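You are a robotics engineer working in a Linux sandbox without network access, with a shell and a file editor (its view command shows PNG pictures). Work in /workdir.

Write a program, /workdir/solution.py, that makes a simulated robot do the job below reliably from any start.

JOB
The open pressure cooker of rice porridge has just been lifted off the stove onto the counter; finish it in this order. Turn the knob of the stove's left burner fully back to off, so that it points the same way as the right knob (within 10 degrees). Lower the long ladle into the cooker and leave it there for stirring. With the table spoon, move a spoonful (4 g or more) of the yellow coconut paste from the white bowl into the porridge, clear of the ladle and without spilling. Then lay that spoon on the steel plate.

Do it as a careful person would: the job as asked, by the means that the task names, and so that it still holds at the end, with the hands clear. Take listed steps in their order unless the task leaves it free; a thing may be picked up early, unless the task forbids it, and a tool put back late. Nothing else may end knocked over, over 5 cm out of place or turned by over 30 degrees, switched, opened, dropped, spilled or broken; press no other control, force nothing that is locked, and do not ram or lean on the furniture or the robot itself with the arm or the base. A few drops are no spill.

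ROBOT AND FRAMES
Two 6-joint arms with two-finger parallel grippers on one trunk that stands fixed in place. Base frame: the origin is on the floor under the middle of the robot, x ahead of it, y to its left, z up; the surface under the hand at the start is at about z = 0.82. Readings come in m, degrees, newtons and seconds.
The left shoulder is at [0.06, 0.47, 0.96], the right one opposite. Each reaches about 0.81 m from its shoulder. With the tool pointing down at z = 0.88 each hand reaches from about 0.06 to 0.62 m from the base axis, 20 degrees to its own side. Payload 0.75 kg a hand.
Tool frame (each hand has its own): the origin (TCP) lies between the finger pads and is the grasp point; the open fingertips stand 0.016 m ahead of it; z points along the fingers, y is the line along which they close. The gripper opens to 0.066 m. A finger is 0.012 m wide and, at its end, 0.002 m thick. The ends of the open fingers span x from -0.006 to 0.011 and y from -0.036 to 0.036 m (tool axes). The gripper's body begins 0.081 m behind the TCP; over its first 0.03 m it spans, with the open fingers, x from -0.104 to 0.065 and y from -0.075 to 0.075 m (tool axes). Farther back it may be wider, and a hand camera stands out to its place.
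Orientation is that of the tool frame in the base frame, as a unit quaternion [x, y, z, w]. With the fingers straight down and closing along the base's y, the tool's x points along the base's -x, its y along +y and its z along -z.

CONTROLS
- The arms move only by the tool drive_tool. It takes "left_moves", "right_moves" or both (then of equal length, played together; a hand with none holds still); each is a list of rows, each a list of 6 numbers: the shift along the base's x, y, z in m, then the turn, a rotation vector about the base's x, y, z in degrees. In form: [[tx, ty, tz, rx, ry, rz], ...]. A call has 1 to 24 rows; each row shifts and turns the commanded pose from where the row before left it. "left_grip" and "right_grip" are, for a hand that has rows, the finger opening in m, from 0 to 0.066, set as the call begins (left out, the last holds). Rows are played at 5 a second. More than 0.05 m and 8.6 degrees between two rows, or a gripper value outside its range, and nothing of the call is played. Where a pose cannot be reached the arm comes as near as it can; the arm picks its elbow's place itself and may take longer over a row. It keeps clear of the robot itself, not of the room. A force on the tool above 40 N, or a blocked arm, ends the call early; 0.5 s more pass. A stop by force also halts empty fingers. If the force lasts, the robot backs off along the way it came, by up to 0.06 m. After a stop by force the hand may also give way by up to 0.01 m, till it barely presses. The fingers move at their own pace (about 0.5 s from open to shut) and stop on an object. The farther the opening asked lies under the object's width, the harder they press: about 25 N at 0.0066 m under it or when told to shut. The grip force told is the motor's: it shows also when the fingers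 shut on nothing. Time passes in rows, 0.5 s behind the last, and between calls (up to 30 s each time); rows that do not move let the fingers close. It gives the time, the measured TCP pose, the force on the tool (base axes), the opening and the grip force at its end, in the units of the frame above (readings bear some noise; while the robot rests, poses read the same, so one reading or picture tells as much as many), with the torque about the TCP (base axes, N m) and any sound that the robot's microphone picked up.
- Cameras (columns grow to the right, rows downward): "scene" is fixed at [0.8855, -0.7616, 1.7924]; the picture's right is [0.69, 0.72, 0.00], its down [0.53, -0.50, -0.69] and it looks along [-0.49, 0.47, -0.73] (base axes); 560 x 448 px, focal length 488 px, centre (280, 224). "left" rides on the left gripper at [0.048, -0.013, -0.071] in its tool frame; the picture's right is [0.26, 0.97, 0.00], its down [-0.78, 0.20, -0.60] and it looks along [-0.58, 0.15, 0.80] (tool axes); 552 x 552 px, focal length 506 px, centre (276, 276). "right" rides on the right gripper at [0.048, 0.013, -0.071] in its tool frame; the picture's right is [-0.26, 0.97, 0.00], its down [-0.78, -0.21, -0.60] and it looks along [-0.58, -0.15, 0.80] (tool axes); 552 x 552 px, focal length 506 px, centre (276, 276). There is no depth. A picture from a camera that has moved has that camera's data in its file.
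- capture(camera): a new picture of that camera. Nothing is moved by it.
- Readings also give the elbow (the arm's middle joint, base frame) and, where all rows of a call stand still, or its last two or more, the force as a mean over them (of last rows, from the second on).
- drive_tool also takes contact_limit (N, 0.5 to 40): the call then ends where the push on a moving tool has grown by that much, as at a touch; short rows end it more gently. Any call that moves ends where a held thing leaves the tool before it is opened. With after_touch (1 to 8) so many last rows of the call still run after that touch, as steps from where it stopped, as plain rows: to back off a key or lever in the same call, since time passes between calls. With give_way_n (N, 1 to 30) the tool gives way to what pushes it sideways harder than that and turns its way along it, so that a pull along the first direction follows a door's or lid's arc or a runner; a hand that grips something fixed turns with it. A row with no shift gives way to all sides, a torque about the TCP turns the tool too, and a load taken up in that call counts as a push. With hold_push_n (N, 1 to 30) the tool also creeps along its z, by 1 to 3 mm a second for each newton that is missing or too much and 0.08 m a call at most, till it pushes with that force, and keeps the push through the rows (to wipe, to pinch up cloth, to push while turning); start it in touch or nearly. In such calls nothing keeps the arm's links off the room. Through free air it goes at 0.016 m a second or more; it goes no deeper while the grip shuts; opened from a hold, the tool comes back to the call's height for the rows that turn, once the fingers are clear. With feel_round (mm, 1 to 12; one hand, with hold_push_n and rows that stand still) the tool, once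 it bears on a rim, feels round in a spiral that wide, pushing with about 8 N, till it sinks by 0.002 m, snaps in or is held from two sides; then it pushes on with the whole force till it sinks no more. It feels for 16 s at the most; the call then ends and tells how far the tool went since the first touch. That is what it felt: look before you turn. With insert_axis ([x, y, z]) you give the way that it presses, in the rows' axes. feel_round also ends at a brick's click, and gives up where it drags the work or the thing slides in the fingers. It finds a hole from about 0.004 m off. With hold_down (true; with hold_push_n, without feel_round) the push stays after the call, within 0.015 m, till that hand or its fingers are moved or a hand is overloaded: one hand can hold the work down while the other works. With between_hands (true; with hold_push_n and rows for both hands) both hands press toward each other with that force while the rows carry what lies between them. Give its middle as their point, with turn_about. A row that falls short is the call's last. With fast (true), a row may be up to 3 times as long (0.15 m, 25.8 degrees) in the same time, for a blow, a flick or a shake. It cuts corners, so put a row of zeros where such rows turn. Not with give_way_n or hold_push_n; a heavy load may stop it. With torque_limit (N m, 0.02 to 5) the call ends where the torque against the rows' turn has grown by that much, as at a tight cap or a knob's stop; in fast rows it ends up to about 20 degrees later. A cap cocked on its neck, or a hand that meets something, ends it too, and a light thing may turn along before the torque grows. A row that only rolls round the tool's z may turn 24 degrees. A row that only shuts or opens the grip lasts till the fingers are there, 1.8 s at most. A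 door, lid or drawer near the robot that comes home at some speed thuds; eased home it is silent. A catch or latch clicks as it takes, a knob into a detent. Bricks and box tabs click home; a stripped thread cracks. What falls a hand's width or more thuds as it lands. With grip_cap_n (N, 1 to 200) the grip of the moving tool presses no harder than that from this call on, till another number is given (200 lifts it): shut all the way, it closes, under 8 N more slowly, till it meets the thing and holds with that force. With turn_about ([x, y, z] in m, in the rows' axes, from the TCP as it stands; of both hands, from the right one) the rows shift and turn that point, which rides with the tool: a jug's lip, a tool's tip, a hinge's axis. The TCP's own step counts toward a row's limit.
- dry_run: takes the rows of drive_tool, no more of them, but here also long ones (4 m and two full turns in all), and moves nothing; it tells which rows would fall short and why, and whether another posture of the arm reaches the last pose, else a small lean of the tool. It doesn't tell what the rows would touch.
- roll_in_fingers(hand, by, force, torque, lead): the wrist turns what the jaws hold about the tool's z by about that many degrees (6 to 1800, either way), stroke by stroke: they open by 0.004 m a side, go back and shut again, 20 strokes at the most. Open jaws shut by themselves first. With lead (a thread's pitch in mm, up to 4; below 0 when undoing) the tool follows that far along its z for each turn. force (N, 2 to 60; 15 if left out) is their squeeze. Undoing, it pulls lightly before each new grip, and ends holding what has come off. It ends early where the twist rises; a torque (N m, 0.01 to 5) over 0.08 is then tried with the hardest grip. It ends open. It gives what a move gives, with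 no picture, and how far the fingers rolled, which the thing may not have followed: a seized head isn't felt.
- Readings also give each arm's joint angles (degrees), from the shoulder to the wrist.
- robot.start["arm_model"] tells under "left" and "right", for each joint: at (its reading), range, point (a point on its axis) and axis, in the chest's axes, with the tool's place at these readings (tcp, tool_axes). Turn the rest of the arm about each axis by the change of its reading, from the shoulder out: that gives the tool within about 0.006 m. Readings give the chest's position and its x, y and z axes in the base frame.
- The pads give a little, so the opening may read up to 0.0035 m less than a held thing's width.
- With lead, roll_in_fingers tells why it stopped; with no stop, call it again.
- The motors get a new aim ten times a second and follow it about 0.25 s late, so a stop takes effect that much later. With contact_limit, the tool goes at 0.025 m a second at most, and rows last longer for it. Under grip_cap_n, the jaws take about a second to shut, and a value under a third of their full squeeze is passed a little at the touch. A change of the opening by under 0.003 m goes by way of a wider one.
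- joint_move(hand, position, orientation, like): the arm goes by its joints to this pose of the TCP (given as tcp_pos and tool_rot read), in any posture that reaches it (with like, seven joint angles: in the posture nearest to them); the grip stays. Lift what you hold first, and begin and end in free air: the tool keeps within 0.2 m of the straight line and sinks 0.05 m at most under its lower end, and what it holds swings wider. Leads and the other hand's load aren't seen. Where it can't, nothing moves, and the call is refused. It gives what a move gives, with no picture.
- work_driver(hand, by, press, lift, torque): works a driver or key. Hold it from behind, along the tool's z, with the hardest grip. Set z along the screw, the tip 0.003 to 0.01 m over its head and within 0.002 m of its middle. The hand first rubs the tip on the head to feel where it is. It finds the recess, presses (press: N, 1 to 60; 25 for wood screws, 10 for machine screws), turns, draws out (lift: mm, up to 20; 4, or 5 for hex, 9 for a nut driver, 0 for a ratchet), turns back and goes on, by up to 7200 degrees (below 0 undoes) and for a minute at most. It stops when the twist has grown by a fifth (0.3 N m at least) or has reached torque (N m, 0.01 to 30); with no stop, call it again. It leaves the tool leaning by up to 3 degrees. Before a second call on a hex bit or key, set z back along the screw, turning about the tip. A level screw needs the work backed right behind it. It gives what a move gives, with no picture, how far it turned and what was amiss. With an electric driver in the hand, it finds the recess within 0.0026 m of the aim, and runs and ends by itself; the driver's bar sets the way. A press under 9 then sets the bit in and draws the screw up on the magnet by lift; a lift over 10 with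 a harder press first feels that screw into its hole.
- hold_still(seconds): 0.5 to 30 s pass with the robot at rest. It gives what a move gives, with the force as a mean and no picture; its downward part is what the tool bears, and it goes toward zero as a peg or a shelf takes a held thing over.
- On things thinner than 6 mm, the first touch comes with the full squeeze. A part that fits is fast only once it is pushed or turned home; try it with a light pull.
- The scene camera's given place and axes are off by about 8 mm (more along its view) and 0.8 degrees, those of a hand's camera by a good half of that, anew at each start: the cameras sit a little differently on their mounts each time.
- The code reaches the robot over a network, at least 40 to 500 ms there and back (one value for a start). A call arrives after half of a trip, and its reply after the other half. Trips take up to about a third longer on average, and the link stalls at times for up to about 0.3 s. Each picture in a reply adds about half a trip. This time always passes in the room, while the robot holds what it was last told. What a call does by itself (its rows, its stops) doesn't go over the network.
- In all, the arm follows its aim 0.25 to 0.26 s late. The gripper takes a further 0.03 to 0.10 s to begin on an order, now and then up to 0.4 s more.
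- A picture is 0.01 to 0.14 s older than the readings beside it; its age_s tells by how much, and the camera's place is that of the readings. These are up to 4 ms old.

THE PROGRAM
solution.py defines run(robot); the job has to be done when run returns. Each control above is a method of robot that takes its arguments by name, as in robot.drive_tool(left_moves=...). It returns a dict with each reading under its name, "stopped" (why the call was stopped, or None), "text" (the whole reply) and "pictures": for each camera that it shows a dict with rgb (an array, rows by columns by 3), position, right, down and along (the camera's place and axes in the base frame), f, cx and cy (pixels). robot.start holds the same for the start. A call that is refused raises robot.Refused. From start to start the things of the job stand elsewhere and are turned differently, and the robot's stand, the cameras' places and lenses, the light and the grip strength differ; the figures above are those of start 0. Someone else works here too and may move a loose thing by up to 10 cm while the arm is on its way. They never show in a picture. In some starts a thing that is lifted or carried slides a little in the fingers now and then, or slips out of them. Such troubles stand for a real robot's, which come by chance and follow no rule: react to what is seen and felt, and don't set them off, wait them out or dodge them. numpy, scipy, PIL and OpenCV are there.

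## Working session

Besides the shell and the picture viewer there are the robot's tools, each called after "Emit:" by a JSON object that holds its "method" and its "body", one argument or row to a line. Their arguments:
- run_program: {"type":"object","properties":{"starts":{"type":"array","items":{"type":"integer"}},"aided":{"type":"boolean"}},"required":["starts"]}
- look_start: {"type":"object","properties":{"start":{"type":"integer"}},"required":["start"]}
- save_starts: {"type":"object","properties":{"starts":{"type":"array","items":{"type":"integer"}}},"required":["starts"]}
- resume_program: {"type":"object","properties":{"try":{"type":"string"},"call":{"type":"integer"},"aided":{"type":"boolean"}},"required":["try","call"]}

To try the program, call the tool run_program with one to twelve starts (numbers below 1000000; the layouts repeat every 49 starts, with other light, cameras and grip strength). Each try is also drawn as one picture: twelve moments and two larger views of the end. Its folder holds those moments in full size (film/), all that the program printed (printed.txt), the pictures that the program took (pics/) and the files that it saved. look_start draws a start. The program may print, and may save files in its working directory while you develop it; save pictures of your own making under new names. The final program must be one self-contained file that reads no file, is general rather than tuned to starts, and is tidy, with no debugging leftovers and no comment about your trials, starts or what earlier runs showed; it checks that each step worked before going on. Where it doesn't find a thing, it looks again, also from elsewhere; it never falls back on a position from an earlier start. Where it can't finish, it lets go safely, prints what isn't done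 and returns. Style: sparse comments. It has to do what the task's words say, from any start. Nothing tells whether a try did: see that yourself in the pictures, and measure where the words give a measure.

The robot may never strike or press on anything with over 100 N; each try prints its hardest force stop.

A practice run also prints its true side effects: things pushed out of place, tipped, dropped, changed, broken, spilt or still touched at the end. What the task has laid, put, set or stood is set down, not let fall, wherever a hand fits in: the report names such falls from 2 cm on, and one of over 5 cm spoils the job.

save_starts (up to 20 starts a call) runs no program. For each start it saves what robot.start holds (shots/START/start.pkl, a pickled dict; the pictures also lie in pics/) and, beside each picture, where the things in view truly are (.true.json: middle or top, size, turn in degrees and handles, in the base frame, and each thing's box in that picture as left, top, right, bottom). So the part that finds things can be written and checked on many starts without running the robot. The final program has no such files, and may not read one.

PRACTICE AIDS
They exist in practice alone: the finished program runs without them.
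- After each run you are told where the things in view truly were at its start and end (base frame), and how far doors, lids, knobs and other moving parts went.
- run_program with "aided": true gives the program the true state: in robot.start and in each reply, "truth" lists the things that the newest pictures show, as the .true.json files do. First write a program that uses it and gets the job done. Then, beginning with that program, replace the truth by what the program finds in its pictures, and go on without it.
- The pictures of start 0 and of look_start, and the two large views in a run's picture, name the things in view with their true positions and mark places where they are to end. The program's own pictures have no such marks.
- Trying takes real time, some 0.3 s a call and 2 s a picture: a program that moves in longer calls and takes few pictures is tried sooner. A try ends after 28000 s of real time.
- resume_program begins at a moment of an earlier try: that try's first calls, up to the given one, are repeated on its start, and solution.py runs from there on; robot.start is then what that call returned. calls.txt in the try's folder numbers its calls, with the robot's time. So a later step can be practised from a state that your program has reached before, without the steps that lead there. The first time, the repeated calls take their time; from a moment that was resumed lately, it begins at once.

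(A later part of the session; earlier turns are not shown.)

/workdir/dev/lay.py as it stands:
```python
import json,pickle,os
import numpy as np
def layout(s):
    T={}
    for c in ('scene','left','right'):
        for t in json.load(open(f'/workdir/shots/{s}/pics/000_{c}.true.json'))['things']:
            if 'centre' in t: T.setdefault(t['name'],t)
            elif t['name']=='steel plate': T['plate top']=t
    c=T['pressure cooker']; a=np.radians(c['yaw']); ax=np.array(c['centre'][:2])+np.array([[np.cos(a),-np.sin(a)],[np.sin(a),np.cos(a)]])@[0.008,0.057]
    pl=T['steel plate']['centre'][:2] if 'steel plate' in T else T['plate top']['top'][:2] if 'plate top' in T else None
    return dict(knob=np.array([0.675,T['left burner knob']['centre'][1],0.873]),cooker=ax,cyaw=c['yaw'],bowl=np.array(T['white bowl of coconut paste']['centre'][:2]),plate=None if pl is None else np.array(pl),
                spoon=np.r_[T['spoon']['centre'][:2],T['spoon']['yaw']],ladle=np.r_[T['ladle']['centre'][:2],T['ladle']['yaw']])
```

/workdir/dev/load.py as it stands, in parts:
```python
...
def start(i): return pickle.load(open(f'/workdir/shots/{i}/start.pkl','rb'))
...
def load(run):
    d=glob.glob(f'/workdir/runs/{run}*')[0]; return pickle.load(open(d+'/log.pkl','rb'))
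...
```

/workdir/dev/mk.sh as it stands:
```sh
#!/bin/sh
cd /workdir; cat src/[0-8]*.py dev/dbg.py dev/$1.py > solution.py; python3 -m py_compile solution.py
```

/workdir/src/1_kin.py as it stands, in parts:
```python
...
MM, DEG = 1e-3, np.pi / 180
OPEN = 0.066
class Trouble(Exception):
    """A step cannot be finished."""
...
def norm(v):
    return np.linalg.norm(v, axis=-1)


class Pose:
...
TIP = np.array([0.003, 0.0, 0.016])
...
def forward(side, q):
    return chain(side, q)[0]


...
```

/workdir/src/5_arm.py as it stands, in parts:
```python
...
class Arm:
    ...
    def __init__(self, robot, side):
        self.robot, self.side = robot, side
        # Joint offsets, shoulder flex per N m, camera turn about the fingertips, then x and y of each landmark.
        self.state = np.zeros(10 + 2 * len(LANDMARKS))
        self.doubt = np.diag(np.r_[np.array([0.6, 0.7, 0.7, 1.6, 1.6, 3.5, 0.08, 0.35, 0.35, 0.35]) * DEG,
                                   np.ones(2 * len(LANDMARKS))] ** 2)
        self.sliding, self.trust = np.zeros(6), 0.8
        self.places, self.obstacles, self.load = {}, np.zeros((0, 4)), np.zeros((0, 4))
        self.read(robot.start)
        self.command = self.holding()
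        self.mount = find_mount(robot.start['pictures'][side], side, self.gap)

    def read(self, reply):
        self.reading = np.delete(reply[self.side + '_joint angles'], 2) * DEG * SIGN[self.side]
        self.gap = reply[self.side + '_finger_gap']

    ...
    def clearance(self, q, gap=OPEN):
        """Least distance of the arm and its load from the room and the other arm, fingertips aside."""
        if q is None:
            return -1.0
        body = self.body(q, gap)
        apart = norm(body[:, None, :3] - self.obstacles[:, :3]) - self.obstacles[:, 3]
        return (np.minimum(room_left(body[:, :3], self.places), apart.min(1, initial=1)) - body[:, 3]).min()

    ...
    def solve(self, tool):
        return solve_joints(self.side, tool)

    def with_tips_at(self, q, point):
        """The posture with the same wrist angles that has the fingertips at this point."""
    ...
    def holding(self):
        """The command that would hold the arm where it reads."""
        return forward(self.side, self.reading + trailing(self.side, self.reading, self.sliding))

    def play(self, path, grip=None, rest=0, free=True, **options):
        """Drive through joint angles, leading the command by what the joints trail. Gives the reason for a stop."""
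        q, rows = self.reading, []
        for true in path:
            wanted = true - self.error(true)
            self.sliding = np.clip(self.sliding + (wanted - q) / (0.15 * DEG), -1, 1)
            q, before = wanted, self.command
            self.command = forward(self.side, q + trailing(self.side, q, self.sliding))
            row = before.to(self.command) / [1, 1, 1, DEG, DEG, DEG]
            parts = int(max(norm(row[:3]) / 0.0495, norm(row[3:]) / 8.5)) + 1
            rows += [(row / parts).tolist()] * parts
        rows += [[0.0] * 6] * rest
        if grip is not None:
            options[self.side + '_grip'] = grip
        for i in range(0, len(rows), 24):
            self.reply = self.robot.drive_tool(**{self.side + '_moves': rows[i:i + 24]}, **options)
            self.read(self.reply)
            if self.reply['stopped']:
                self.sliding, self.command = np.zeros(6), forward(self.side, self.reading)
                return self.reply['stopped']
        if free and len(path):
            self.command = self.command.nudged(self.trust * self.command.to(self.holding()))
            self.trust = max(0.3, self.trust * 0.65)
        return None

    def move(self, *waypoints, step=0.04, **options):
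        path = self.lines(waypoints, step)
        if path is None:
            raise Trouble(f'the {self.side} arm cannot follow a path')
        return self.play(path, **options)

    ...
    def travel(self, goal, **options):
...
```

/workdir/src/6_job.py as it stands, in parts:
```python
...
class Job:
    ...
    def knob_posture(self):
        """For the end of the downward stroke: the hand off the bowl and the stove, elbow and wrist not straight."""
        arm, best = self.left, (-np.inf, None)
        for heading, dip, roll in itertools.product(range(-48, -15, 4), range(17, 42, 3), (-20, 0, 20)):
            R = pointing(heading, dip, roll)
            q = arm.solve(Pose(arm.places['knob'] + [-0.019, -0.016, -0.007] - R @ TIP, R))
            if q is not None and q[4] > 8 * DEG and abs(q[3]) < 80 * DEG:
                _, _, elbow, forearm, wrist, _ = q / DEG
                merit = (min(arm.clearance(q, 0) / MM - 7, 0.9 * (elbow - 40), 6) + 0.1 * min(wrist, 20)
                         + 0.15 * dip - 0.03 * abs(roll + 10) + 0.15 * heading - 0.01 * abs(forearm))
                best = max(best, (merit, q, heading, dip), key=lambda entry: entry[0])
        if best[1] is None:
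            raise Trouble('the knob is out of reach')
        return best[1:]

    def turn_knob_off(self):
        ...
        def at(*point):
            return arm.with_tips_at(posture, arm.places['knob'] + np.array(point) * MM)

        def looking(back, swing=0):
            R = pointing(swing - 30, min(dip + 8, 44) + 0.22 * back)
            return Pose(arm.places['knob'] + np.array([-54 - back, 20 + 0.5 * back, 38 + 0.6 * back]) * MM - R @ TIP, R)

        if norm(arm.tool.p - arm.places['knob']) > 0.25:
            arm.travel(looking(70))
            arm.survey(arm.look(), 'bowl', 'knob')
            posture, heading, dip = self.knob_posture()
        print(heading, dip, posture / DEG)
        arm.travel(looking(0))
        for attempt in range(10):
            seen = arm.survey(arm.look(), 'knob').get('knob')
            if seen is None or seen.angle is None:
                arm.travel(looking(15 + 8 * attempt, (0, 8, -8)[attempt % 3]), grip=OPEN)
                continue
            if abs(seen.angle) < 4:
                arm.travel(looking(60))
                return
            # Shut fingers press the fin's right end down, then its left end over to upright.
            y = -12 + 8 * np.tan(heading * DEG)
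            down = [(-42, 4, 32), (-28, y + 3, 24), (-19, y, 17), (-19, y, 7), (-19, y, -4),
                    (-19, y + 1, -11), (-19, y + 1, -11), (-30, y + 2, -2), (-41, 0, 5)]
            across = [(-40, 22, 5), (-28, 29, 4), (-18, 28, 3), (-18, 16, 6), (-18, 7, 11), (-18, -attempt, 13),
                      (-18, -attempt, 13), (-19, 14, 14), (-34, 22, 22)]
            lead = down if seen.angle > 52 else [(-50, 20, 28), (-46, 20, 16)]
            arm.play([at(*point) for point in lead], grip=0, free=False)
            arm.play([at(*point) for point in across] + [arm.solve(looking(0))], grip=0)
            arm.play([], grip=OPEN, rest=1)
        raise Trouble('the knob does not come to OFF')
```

Emit:
{"method": "run_program", "body": {
  "starts": [5,0,31,7],
  "aided": true
}}

```text
start 5: the program ran to its end; ended at 17 s after 14 calls; force stops 3, the hardest at 83 N; side effects: none; picture: runs/017_start5/film.png
truly, at the start (base frame, m): left burner knob middle [0.666, 0.02, 0.873], turned to 90.0 degrees (shut 0.0, open 180.0); ladle middle [0.298, -0.397, 0.825], turned -89.0 degrees; pressure cooker middle [0.432, -0.177, 0.89], turned 0.0 degrees; spoon middle [0.269, 0.115, 0.829], turned -86.0 degrees; white bowl of coconut paste middle [0.47, 0.13, 0.85], turned -90.0 degrees; steel plate top [0.357, 0.365, 0.821], turned 96.0 degrees; steel plate middle [0.357, 0.365, 0.83], turned 96.0 degrees
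truly, at the end (base frame, m): left burner knob middle [0.671, 0.018, 0.873], turned to -0.0 degrees (shut 0.0, open 180.0); ladle middle [0.298, -0.397, 0.825], turned -89.0 degrees; pressure cooker middle [0.432, -0.177, 0.89], turned 0.0 degrees; spoon middle [0.269, 0.115, 0.829], turned -86.0 degrees; white bowl of coconut paste middle [0.47, 0.13, 0.85], turned -90.0 degrees; steel plate top [0.357, 0.365, 0.821], turned 96.0 degrees; lighter button middle [0.722, -0.134, 0.916], slid to -0.0 (shut 0.0, open 0.014); left burner head middle [0.85, 0.047, 0.914], turned -90.0 degrees; pressure weight middle [0.735, 0.265, 0.837], turned -90.0 degrees; left pan support middle [0.85, 0.048, 0.919], turned -90.0 degrees; gas lighter middle [0.811, -0.141, 0.915], turned -94.0 degrees; gas stove middle [0.83, -0.149, 0.867], turned -90.0 degrees; steel plate middle [0.357, 0.365, 0.83], turned 96.0 degrees; right burner knob middle [0.672, -0.293, 0.873], turned to 0.0 degrees (shut 0.0, open 180.0)
truly, parts that move: left burner knob turns from 0 (shut) to 180 (open) degrees: 90 at the start, -0 to 90 on the way, -0 at the end; lighter button slides from 0 (shut) to 14 (open) mm: -0 at the start, -0 to -0 on the way, -0 at the end; right burner knob turns from 0 (shut) to 180 (open) degrees: 0 at the start, 0 to 0 on the way, 0 at the end
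 see l t=0.0 #0 bowl:[-4.3 -7.8 -0.9]s0.86 plate:[ 3.8 -8.1  1. ]s1.00 knob:[ -8.2 -12.8  -0.7]s1.00 ang 88.3/90.0 missing [] [ 0.1  0.   0.  -0.1  0.3 -2.1  0. ]
 see r t=0.0 #0 cooker:[-5.2 -0.8 -0.4]s0.97 missing [] [-0.  -0.6 -0.3  2.   1.1  0.1 -0. ]
 go l t=3.2 #1 n=9 err [-0.1  0.9 -3. ] F 9 q3 68 knob 90.0
 see l t=3.2 #2 knob:[-3.9  1.2 -0.6]s1.00 ang 89.1/90.0 missing ['bowl'] [-0.2  0.   0.1  0.1  0.4 -3.8 -0. ]
-20 29 [-43.9  60.   46.5  56.2  25.3 -85.6]
 go l t=5.2 #3 n=5 err [ 3.1  0.4 -1.8] F 8 q3 64 knob 90.0
 see l t=5.2 #4 knob:[-1.3 -0.4 -0.2]s1.00 ang 89.9/90.0 missing [] [-0.2  0.   0.1  0.1  0.3 -3.9 -0. ]
 go l t=8.4 #5 n=9 err [ 0.6 -2.8  4.2] F 27 q3 56 knob 42.6
   !! t=10.6 call 6 ['heard: click', 'stopped in row 8 (left hand): the force on the tool passed its limit at 40 N (the readings are from after the stop); the commanded pose is now the mea']
 go l t=10.6 #6 n=10 err [ 37.8 -12.4 -25.3] F 17 q3 51 knob -0.0
   !! t=11.6 call 7 ['stopped in row 1 (left hand): the force on the tool passed its limit at 83 N (the readings are from after the stop); the commanded pose is now the mea']
 see l t=11.6 #8  missing ['knob'] [-0.2  0.   0.1  0.1  0.3 -3.9 -0. ]
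   !! t=12.7 call 9 ['stopped in row 2 (left hand): the force on the tool passed its limit at 52 N (the readings are from after the stop); the commanded pose is now the mea']
 go l t=12.7 #9 n=4 err [ 69.7   2.2 -48.3] F 8 q3 51 knob -0.0
 go l t=14.3 #10 n=4 err [ 4.7 -6.3 22.7] F 27 q3 62 knob -0.0
 see l t=14.3 #11 knob:[ 1.1 -1.1 -0.2]s0.75 ang None/-0.0 missing [] [-0.1 -0.   0.1  0.1  0.4 -3.9 -0. ]
 go l t=15.8 #12 n=3 err [ 3.2 -2.3 12.9] F 28 q3 66 knob -0.0
 see l t=15.8 #13 knob:[ 0.3 -1.1 -0.8]s1.00 ang 0.4/-0.0 missing [] [-0.1 -0.   0.1  0.1  0.3 -3.8 -0. ]
 go l t=17.0 #14 n=2 err [ 1.9 -3.9 10.6] F 26 q3 67 knob -0.0

start 0: the program ran to its end; ended at 23 s after 13 calls; force stops 0; side effects: none; picture: runs/017_start0/film.png
truly, at the start (base frame, m): left burner knob middle [0.666, -0.03, 0.873], turned to 90.0 degrees (shut 0.0, open 180.0); ladle middle [0.322, -0.579, 0.825], turned -87.0 degrees; pressure cooker middle [0.506, -0.277, 0.89], turned 6.0 degrees; spoon middle [0.281, 0.014, 0.829], turned -72.0 degrees; white bowl of coconut paste middle [0.492, 0.043, 0.85], turned 138.0 degrees; steel plate top [0.358, 0.412, 0.821], turned 6.0 degrees; steel plate middle [0.358, 0.412, 0.83], turned 6.0 degrees; steel bowl middle [0.585, 0.46, 0.845], turned -90.0 degrees; steel bowl middle [0.58, 0.605, 0.845], turned -90.0 degrees
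truly, at the end (base frame, m): left burner knob middle [0.666, -0.03, 0.873], turned to -0.0 degrees (shut 0.0, open 180.0); ladle middle [0.322, -0.579, 0.825], turned -87.0 degrees; pressure cooker middle [0.506, -0.277, 0.89], turned 6.0 degrees; spoon middle [0.281, 0.014, 0.829], turned -72.0 degrees; white bowl of coconut paste middle [0.488, 0.054, 0.85], turned 173.0 degrees; steel plate top [0.358, 0.412, 0.821], turned 6.0 degrees; lighter button middle [0.717, -0.182, 0.916], slid to -0.0 (shut 0.0, open 0.014); pressure weight middle [0.735, 0.215, 0.837], turned -90.0 degrees; left burner head middle [0.844, 0.0, 0.914], turned -90.0 degrees; left pan support middle [0.844, 0.0, 0.919], turned -90.0 degrees; gas lighter middle [0.805, -0.189, 0.915], turned -94.0 degrees; gas stove middle [0.824, -0.197, 0.867], turned -90.0 degrees; right burner knob middle [0.666, -0.341, 0.873], turned to 0.0 degrees (shut 0.0, open 180.0)
truly, parts that move: left burner knob turns from 0 (shut) to 180 (open) degrees: 90 at the start, -0 to 90 on the way, -0 at the end; lighter button slides from 0 (shut) to 14 (open) mm: -0 at the start, -0 to -0 on the way, -0 at the end; right burner knob turns from 0 (shut) to 180 (open) degrees: 0 at the start, 0 to 0 on the way, 0 at the end
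 see l t=0.0 #0 plate:[-0.8 -4.6  0.8]s1.00 missing ['bowl', 'knob'] [-0.   0.4  0.5  1.   0.   0.2 -0. ]
 see r t=0.0 #0  missing ['cooker'] [0. 0. 0. 0. 0. 0. 0.]
 go l t=4.3 #1 n=14 err [-1.2  1.3  0.1] F 20 q3 64 knob 90.0
 see l t=4.3 #2 bowl:[ 2.3  7.7 -0.4]s1.00 knob:[ 4.4  8.2 -0. ]s1.00 ang 89.9/90.0 missing [] [-0.   0.1  0.4  1.8  0.2  2.7 -0. ]
-28 20 [-44.3  67.7  37.1  69.1  16.4 -94. ]
 go l t=6.8 #3 n=7 err [ 0.6 -0.6 -1.6] F 18 q3 58 knob 90.0
 see l t=6.8 #4 knob:[ 6.1 10.7  0.6]s1.00 ang 90.6/90.0 missing [] [-0.   0.1  0.4  2.2  0.2  2.3 -0. ]
 go l t=10.2 #5 n=9 err [-0.1 -1.5 -1. ] F 24 q3 50 knob 27.7
 go l t=13.2 #6 n=10 err [-0.2 -1.2 -3.9] F 22 q3 59 knob 9.7
 see l t=14.8 #8 knob:[ 6.3 10.6 -0.2]s1.00 ang 9.6/9.7 missing [] [-0.   0.1  0.4  2.3  0.1  2.5 -0. ]
 go l t=16.6 #9 n=2 err [ 0.1 -2.1  1.3] F 19 q3 57 knob 9.7
   !! t=19.6 call 10 ['heard: click']
 go l t=19.6 #10 n=10 err [ 0.1 -0.8 -1.3] F 24 q3 59 knob -0.0
 see l t=20.9 #12 knob:[ 5.4 10.8  0.9]s1.00 ang -0.3/-0.0 missing [] [-0.   0.1  0.4  2.3  0.1  2.5 -0. ]
 go l t=22.5 #13 n=3 err [ 0.7 -0.8 -0.6] F 22 q3 69 knob -0.0

start 31: the program ran to its end; ended at 17 s after 9 calls; force stops 0; side effects: none; picture: runs/017_start31/film.png
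truly, at the start (base frame, m): left burner knob middle [0.666, 0.02, 0.873], turned to 90.0 degrees (shut 0.0, open 180.0); ladle middle [0.29, -0.165, 0.825], turned 98.0 degrees; pressure cooker middle [0.503, -0.3, 0.89], turned 12.0 degrees; spoon middle [0.32, 0.11, 0.829], turned -60.0 degrees; white bowl of coconut paste middle [0.499, 0.059, 0.85], turned -134.0 degrees; steel plate top [0.366, 0.364, 0.821], turned -63.0 degrees; steel plate middle [0.366, 0.364, 0.83], turned -63.0 degrees
truly, at the end (base frame, m): left burner knob middle [0.666, 0.02, 0.873], turned to -0.0 degrees (shut 0.0, open 180.0); ladle middle [0.29, -0.165, 0.825], turned 98.0 degrees; pressure cooker middle [0.503, -0.3, 0.89], turned 12.0 degrees; spoon middle [0.32, 0.11, 0.829], turned -60.0 degrees; white bowl of coconut paste middle [0.499, 0.059, 0.85], turned -134.0 degrees; lighter button middle [0.716, -0.132, 0.916], slid to -0.0 (shut 0.0, open 0.014); pressure weight middle [0.735, 0.265, 0.837], turned -90.0 degrees; left burner head middle [0.844, 0.05, 0.914], turned -90.0 degrees; left pan support middle [0.844, 0.05, 0.919], turned -90.0 degrees; gas lighter middle [0.805, -0.139, 0.915], turned -94.0 degrees; gas stove middle [0.824, -0.147, 0.867], turned -90.0 degrees; steel plate middle [0.366, 0.364, 0.83], turned -63.0 degrees; right burner knob middle [0.666, -0.291, 0.873], turned to 0.0 degrees (shut 0.0, open 180.0)
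truly, parts that move: left burner knob turns from 0 (shut) to 180 (open) degrees: 90 at the start, -0 to 90 on the way, -0 at the end; lighter button slides from 0 (shut) to 14 (open) mm: -0 at the start, -0 to -0 on the way, -0 at the end; right burner knob turns from 0 (shut) to 180 (open) degrees: 0 at the start, 0 to 0 on the way, 0 at the end
 see l t=0.0 #0 bowl:[ -5.1 -15.1  -0.8]s1.00 plate:[  0.6 -16.8   1.1]s1.00 knob:[ -2.8 -18.1   0.5]s1.00 ang 89.8/90.0 missing [] [ 0.1  0.2  0.1 -2.9  0.1 -1.6  0. ]
 see r t=0.0 #0 cooker:[ 0.   7.2 -0.5]s0.86 missing [] [ 0.  -0.3 -0.1 -0.6  2.6 -0.7 -0. ]
 go l t=3.4 #1 n=9 err [-1.2  0.5 -4.3] F 6 q3 55 knob 90.0
 see l t=3.4 #2 knob:[ -6.8 -14.3  -0.4]s1.00 ang 89.5/90.0 missing ['bowl'] [ 0.1  0.1  0.  -3.3  0.2 -2.4 -0. ]
-36 38 [-40.1  63.6  33.9   6.4  30.7  11.9]
 go l t=5.6 #3 n=3 err [0.8 0.  0.7] F 23 q3 51 knob 90.0
 see l t=5.6 #4 knob:[ -8.7 -13.4   0.1]s1.00 ang 90.8/90.0 missing [] [ 0.1  0.1  0.  -3.5  0.4 -2.6 -0. ]
 go l t=9.4 #5 n=9 err [ 1.5  0.  -0.8] F 32 q3 47 knob 39.7
   !! t=12.8 call 6 ['heard: click']
 go l t=12.8 #6 n=10 err [ 0.2 -0.  -2.2] F 20 q3 52 knob -0.0
 see l t=14.3 #8 knob:[ -8.3 -14.5  -0.3]s1.00 ang -0.1/-0.0 missing [] [ 0.1  0.1  0.  -3.5  0.4 -2.5 -0. ]
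 go l t=16.4 #9 n=2 err [ 0.6 -0.  -1.7] F 25 q3 58 knob -0.0

start 7: the program ran to its end; ended at 17 s after 12 calls; force stops 3, the hardest at 52 N; side effects: none; picture: runs/017_start7/film.png
truly, at the start (base frame, m): left burner knob middle [0.666, 0.07, 0.873], turned to 90.0 degrees (shut 0.0, open 180.0); ladle middle [0.298, -0.347, 0.825], turned -89.0 degrees; pressure cooker middle [0.432, -0.127, 0.89], turned 0.0 degrees; spoon middle [0.294, 0.171, 0.829], turned -138.0 degrees; white bowl of coconut paste middle [0.477, 0.163, 0.85], turned 89.0 degrees; steel plate top [0.339, 0.447, 0.821], turned 145.0 degrees; steel plate middle [0.339, 0.447, 0.83], turned 145.0 degrees
truly, at the end (base frame, m): left burner knob middle [0.672, 0.068, 0.873], turned to 0.0 degrees (shut 0.0, open 180.0); ladle middle [0.298, -0.347, 0.825], turned -89.0 degrees; pressure cooker middle [0.432, -0.127, 0.89], turned 0.0 degrees; spoon middle [0.294, 0.171, 0.829], turned -138.0 degrees; white bowl of coconut paste middle [0.477, 0.163, 0.85], turned 89.0 degrees; steel plate top [0.339, 0.447, 0.821], turned 145.0 degrees; lighter button middle [0.722, -0.084, 0.916], slid to -0.0 (shut 0.0, open 0.014); left burner head middle [0.85, 0.098, 0.914], turned -90.0 degrees; left pan support middle [0.85, 0.098, 0.919], turned -90.0 degrees; pressure weight middle [0.735, 0.315, 0.837], turned -90.0 degrees; gas lighter middle [0.811, -0.091, 0.915], turned -94.0 degrees; gas stove middle [0.83, -0.099, 0.867], turned -90.0 degrees; right burner knob middle [0.672, -0.243, 0.873], turned to 0.0 degrees (shut 0.0, open 180.0); steel plate middle [0.339, 0.447, 0.83], turned 145.0 degrees
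truly, parts that move: left burner knob turns from 0 (shut) to 180 (open) degrees: 90 at the start, -0 to 90 on the way, 0 at the end; lighter button slides from 0 (shut) to 14 (open) mm: -0 at the start, -0 to -0 on the way, -0 at the end; right burner knob turns from 0 (shut) to 180 (open) degrees: 0 at the start, 0 to 0 on the way, 0 at the end
 see l t=0.0 #0 bowl:[-4.1  2.9 -0.3]s1.00 plate:[-4.6 -0.5  1.1]s1.00 knob:[-3.3  4.   0. ]s1.00 ang 89.2/90.0 missing [] [-0.  -0.   0.   1.1  0.9 -0.  -0. ]
 see r t=0.0 #0 cooker:[ 1.3 16.8  0.6]s0.95 missing [] [-0.   0.3  0.2  1.8 -0.1 -0.1  0. ]
 go l t=3.1 #1 n=8 err [-2.1  0.2 -2.6] F 6 q3 73 knob 90.0
 see l t=3.1 #2 knob:[-0.6  6.5  0.1]s1.00 ang 89.6/90.0 missing ['bowl'] [-0.1  0.   0.1  1.4  0.8 -0.1  0. ]
-16 41 [-39.6  55.3  48.5  32.7  34.  -64. ]
 go l t=5.4 #3 n=5 err [ 0.4  1.  -3. ] F 6 q3 69 knob 90.0
 see l t=5.4 #4 knob:[0.3 6.3 0.1]s1.00 ang 89.6/90.0 missing [] [-0.1  0.   0.1  1.5  0.8 -0.1  0. ]
 go l t=9.0 #5 n=9 err [ 1.8 -1.7  0.6] F 27 q3 57 knob 27.4
   !! t=11.2 call 6 ['heard: click', 'stopped in row 8 (left hand): the force on the tool passed its limit at 40 N (the readings are from after the stop); the commanded pose is now the mea']
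 go l t=11.2 #6 n=10 err [ 41.8  -9.5 -26.9] F 8 q3 51 knob -0.0
   !! t=12.1 call 7 ['stopped in row 1 (left hand): the force on the tool passed its limit at 52 N (the readings are from after the stop); the commanded pose is now the mea']
 see l t=12.1 #8  missing ['knob'] [-0.1  0.   0.1  1.5  0.8 -0.1  0. ]
   !! t=13.6 call 9 ['stopped in row 2 (left hand): the force on the tool passed its limit at 47 N (the readings are from after the stop); the commanded pose is now the mea']
 go l t=13.6 #9 n=4 err [ 69.4  10.2 -49.5] F 12 q3 52 knob -0.0
 go l t=15.4 #10 n=4 err [ 3.9 -4.5 20. ] F 24 q3 68 knob 0.0
 see l t=15.4 #11 knob:[2.9 6.4 1.3]s1.00 ang -0.2/0.0 missing [] [-0.1  0.1  0.1  1.6  0.7  0.   0. ]
 go l t=17.0 #12 n=2 err [ 2.2 -4.  11.9] F 23 q3 70 knob 0.0
```

```bash
cd /workdir; grep -h "stopped" runs/017_start5/calls.txt | head -3; python3 - <<'E'
s=open('src/5_arm.py').read()
s=s.replace('''                self.sliding, self.command = np.zeros(6), forward(self.side, self.reading)
''','''                self.sliding, self.trust = np.zeros(6), 0.8
                self.command = self.holding()
''')
open('src/5_arm.py','w').write(s)
s=open('src/6_job.py').read()
s=s.replace('''            q = arm.solve(Pose(arm.places['knob'] + [-0.019, -0.016, -0.007] - R @ TIP, R))
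            if q is not None and q[4] > 8 * DEG and abs(q[3]) < 80 * DEG:
                _, _, elbow, forearm, wrist, _ = q / DEG
                merit = (min(arm.clearance(q, 0) / MM - 7, 0.9 * (elbow - 40), 6) + 0.1 * min(wrist, 20)
                         + 0.15 * dip - 0.03 * abs(roll + 10) + 0.15 * heading - 0.01 * abs(forearm))
''','''            q, other = (arm.solve(Pose(arm.places['knob'] + np.array(point) * MM - R @ TIP, R))
                        for point in ((-20, -17, -8), (-17, 26, 12)))
            if q is not None and q[4] > 8 * DEG and abs(q[3]) < 80 * DEG:
                _, _, elbow, forearm, wrist, _ = q / DEG
                clear = min(arm.clearance(q, 0), arm.clearance(other, 0)) / MM
                merit = (2 * min(clear - 6, elbow - 40, 5) + 0.1 * min(wrist, 20) + 0.1 * min(elbow, 55)
                         + 0.12 * dip - 0.03 * abs(roll + 10) - 0.12 * abs(heading + 24) - 0.01 * abs(forearm))
''')
s=s.replace("range(-48, -15, 4)","range(-52, -19, 4)")
a=s.index("            # Shut fingers press"); b=s.index("        raise Trouble('the knob does not come")
s=s[:a]+'''            # Shut fingers press the fin's right end down, then its left end over to upright.
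            y, more = -12 + 8 * np.tan(heading * DEG), min(attempt, 4)
            down = [(-42, 4, 34), (-28, y + 3, 25), (-19, y, 17), (-19, y, 7), (-19, y, -3), (-20, y, -9 - more),
                    (-20, y, -9 - more), (-22, y, 8), (-28, y + 3, 28), (-29, 8, 31)]
            across = [(-27, 27, 26), (-17, 28, 13), (-16, 22, 10), (-16, 9, 12), (-21, -2 - more, 13),
                      (-22, -3 - more, 13), (-33, 2, 17)]
            lead = down if seen.angle > 52 else [(-48, 22, 36), (-40, 25, 32)]
            arm.play([at(*point) for point in lead + across + [(-46, 12, 30)]], grip=0)
            for _ in range(3):
                if norm(arm.tool @ TIP - arm.places['knob']) < 0.045:
                    arm.move(arm.tool + [-0.022, 0.008, 0.014])
            arm.travel(looking(0), grip=OPEN)
'''+s[b:]
s=s.replace("        print(heading, dip, posture / DEG)\n","        print(heading, dip, posture / DEG, arm.clearance(posture, 0) / MM)\n")
open('src/6_job.py','w').write(s)
E
dev/mk.sh x1; cd dev; cat > t5.py <<'E'
exec(open('/workdir/dev/load.py').read())
class R: start=start(5)
job=Job(R); arm=job.left
for i in range(40):
    L=layout(i); arm.places={'knob':L['knob'],'bowl':np.r_[L['bowl'],0.879],'cooker':np.r_[L['cooker'],0.96]}
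    t=time.time(); q,h,d=job.knob_posture(); t=time.time()-t
    print(i,h,d,q/DEG,np.array([arm.clearance(arm.with_tips_at(q,L['knob']+np.array(p)*MM),0) for p in ((-20,-17,-9),(-17,28,13),(-16,22,10),(-27,27,26),(-33,2,17))])*1e3,round(t,2))
E
python3 t5.py
```

```text
0 -48 20 [-38.59  67.04  38.53 -62.33   9.99  65.22] [-2.39 -0.16 -0.7   0.6  -3.93] 0.02
1 -24 29 [-42.58  59.76  47.2   51.49  20.87 -78.84] [28.4  26.02 23.87 32.73 27.31] 0.06
2 -28 35 [-41.05  60.91  41.15  25.14  25.81 -50.48] [ 8.18 13.5  11.83 26.   16.22] 0.06
3 -32 35 [-39.87  60.14  42.69  16.48  23.28 -39.73] [ 9.77 13.37 11.81 25.91 16.6 ] 0.06
4 -44 32 [-36.28  58.89  47.   -22.16  17.58  25.33] [12.99 22.5  19.98 24.47 16.05] 0.06
5 -24 29 [-42.58  59.76  47.2   51.49  20.87 -78.84] [19.46 24.97 27.25 29.95 24.93] 0.06
6 -24 29 [-42.58  59.76  47.2   51.49  20.87 -78.84] [19.46 31.8  33.78 33.35 24.93] 0.06
7 -24 41 [-38.02  54.59  50.2   22.24  28.9  -49.  ] [25.1  33.6  34.6  38.96 29.18] 0.05
8 -28 32 [-41.19  59.57  45.67  33.33  20.62 -58.69] [16.34 15.89 16.26 21.26 22.14] 0.06
9 -24 41 [-38.02  54.59  50.2   22.24  28.9  -49.  ] [25.1  43.9  43.6  50.16 29.18] 0.05
10 -28 32 [-41.19  59.57  45.67  33.33  20.62 -58.69] [15.43 23.05 23.24 30.02 25.35] 0.06
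11 -24 29 [-42.58  59.76  47.2   51.49  20.87 -78.84] [19.46 24.97 27.25 29.95 24.93] 0.06
12 -24 29 [-42.58  59.76  47.2   51.49  20.87 -78.84] [19.46 47.67 48.41 45.02 24.93] 0.06
13 -36 41 [-34.64  53.6   52.14  -2.4   25.29 -16.94] [13.3  46.92 42.85 41.16 19.86] 0.06
14 -24 29 [-42.58  59.76  47.2   51.49  20.87 -78.84] [19.46 25.88 23.05 31.72 24.93] 0.06
15 -24 29 [-42.58  59.76  47.2   51.49  20.87 -78.84] [19.46 24.97 27.25 29.95 24.93] 0.06
16 -24 41 [-38.02  54.59  50.2   22.24  28.9  -49.  ] [25.1  44.98 44.73 48.3  29.18] 0.05
17 -48 23 [-38.56  67.77  35.03 -40.01  13.58  22.93] [7.15 3.78 0.25 7.56 5.45] 0.02
18 -24 29 [-42.58  59.76  47.2   51.49  20.87 -78.84] [19.46 24.97 27.25 29.95 24.93] 0.06
19 -28 32 [-41.19  59.57  45.67  33.33  20.62 -58.69] [21.67 18.69 16.35 21.96 20.34] 0.06
20 -32 32 [-39.95  58.87  47.08  22.82  17.61 -46.09] [11.33 19.94 16.73 22.98 19.65] 0.06
21 -28 32 [-41.19  59.57  45.67  33.33  20.62 -58.69] [13.09 15.39 16.26 21.24 23.2 ] 0.06
22 -24 41 [-38.02  54.59  50.2   22.24  28.9  -49.  ] [25.1  29.99 30.6  37.09 29.18] 0.06
23 -24 41 [-38.02  54.59  50.2   22.24  28.9  -49.  ] [25.1  44.98 44.73 48.3  29.18] 0.05
24 -44 32 [-36.28  58.89  47.   -22.16  17.58  25.33] [11.09 38.76 35.44 32.28 13.33] 0.06
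25 -28 32 [-41.19  59.57  45.67  33.33  20.62 -58.69] [17.85 19.98 16.46 22.32 18.22] 0.06
26 -32 32 [-39.95  58.87  47.08  22.82  17.61 -46.09] [16.01 13.36 16.21 20.63 21.93] 0.06
27 -24 29 [-42.58  59.76  47.2   51.49  20.87 -78.84] [19.46 29.8  29.91 38.49 24.93] 0.06
28 -24 29 [-42.58  59.76  47.2   51.49  20.87 -78.84] [19.46 24.18 21.41 29.63 24.93] 0.06
29 -24 32 [-42.4   60.69  43.44  40.13  24.54 -67.48] [ 9.12 12.48 14.76 20.46 17.91] 0.06
30 -24 29 [-42.58  59.76  47.2   51.49  20.87 -78.84] [19.46 24.97 27.25 29.95 24.93] 0.06
31 -44 38 [-36.55  62.03  37.18 -11.95  29.56  35.03] [ 2.5  29.42 25.61 33.98 16.35] 0.06
32 -28 32 [-41.19  59.57  45.67  33.33  20.62 -58.69] [14.38 23.43 23.82 30.52 24.57] 0.06
33 -24 29 [-42.58  59.76  47.2   51.49  20.87 -78.84] [19.46 24.97 27.25 29.95 24.93] 0.06
34 -24 32 [-42.4   60.69  43.44  40.13  24.54 -67.48] [11.99 12.74 14.84 20.45 16.82] 0.06
35 -28 32 [-41.19  59.57  45.67  33.33  20.62 -58.69] [18.09 14.4  16.26 20.63 18.11] 0.06
36 -28 32 [-41.19  59.57  45.67  33.33  20.62 -58.69] [19.18 15.44 16.26 20.84 17.94] 0.06
37 -32 35 [-39.87  60.14  42.69  16.48  23.28 -39.73] [10.24 12.86 10.58 25.91 16.55] 0.06
38 -24 29 [-42.58  59.76  47.2   51.49  20.87 -78.84] [19.46 16.83 17.35 25.77 22.39] 0.06
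39 -48 20 [-38.49  67.1   38.44 -62.41  10.09  45.32] [10.18  7.18  5.63 13.42  4.96] 0.02
```

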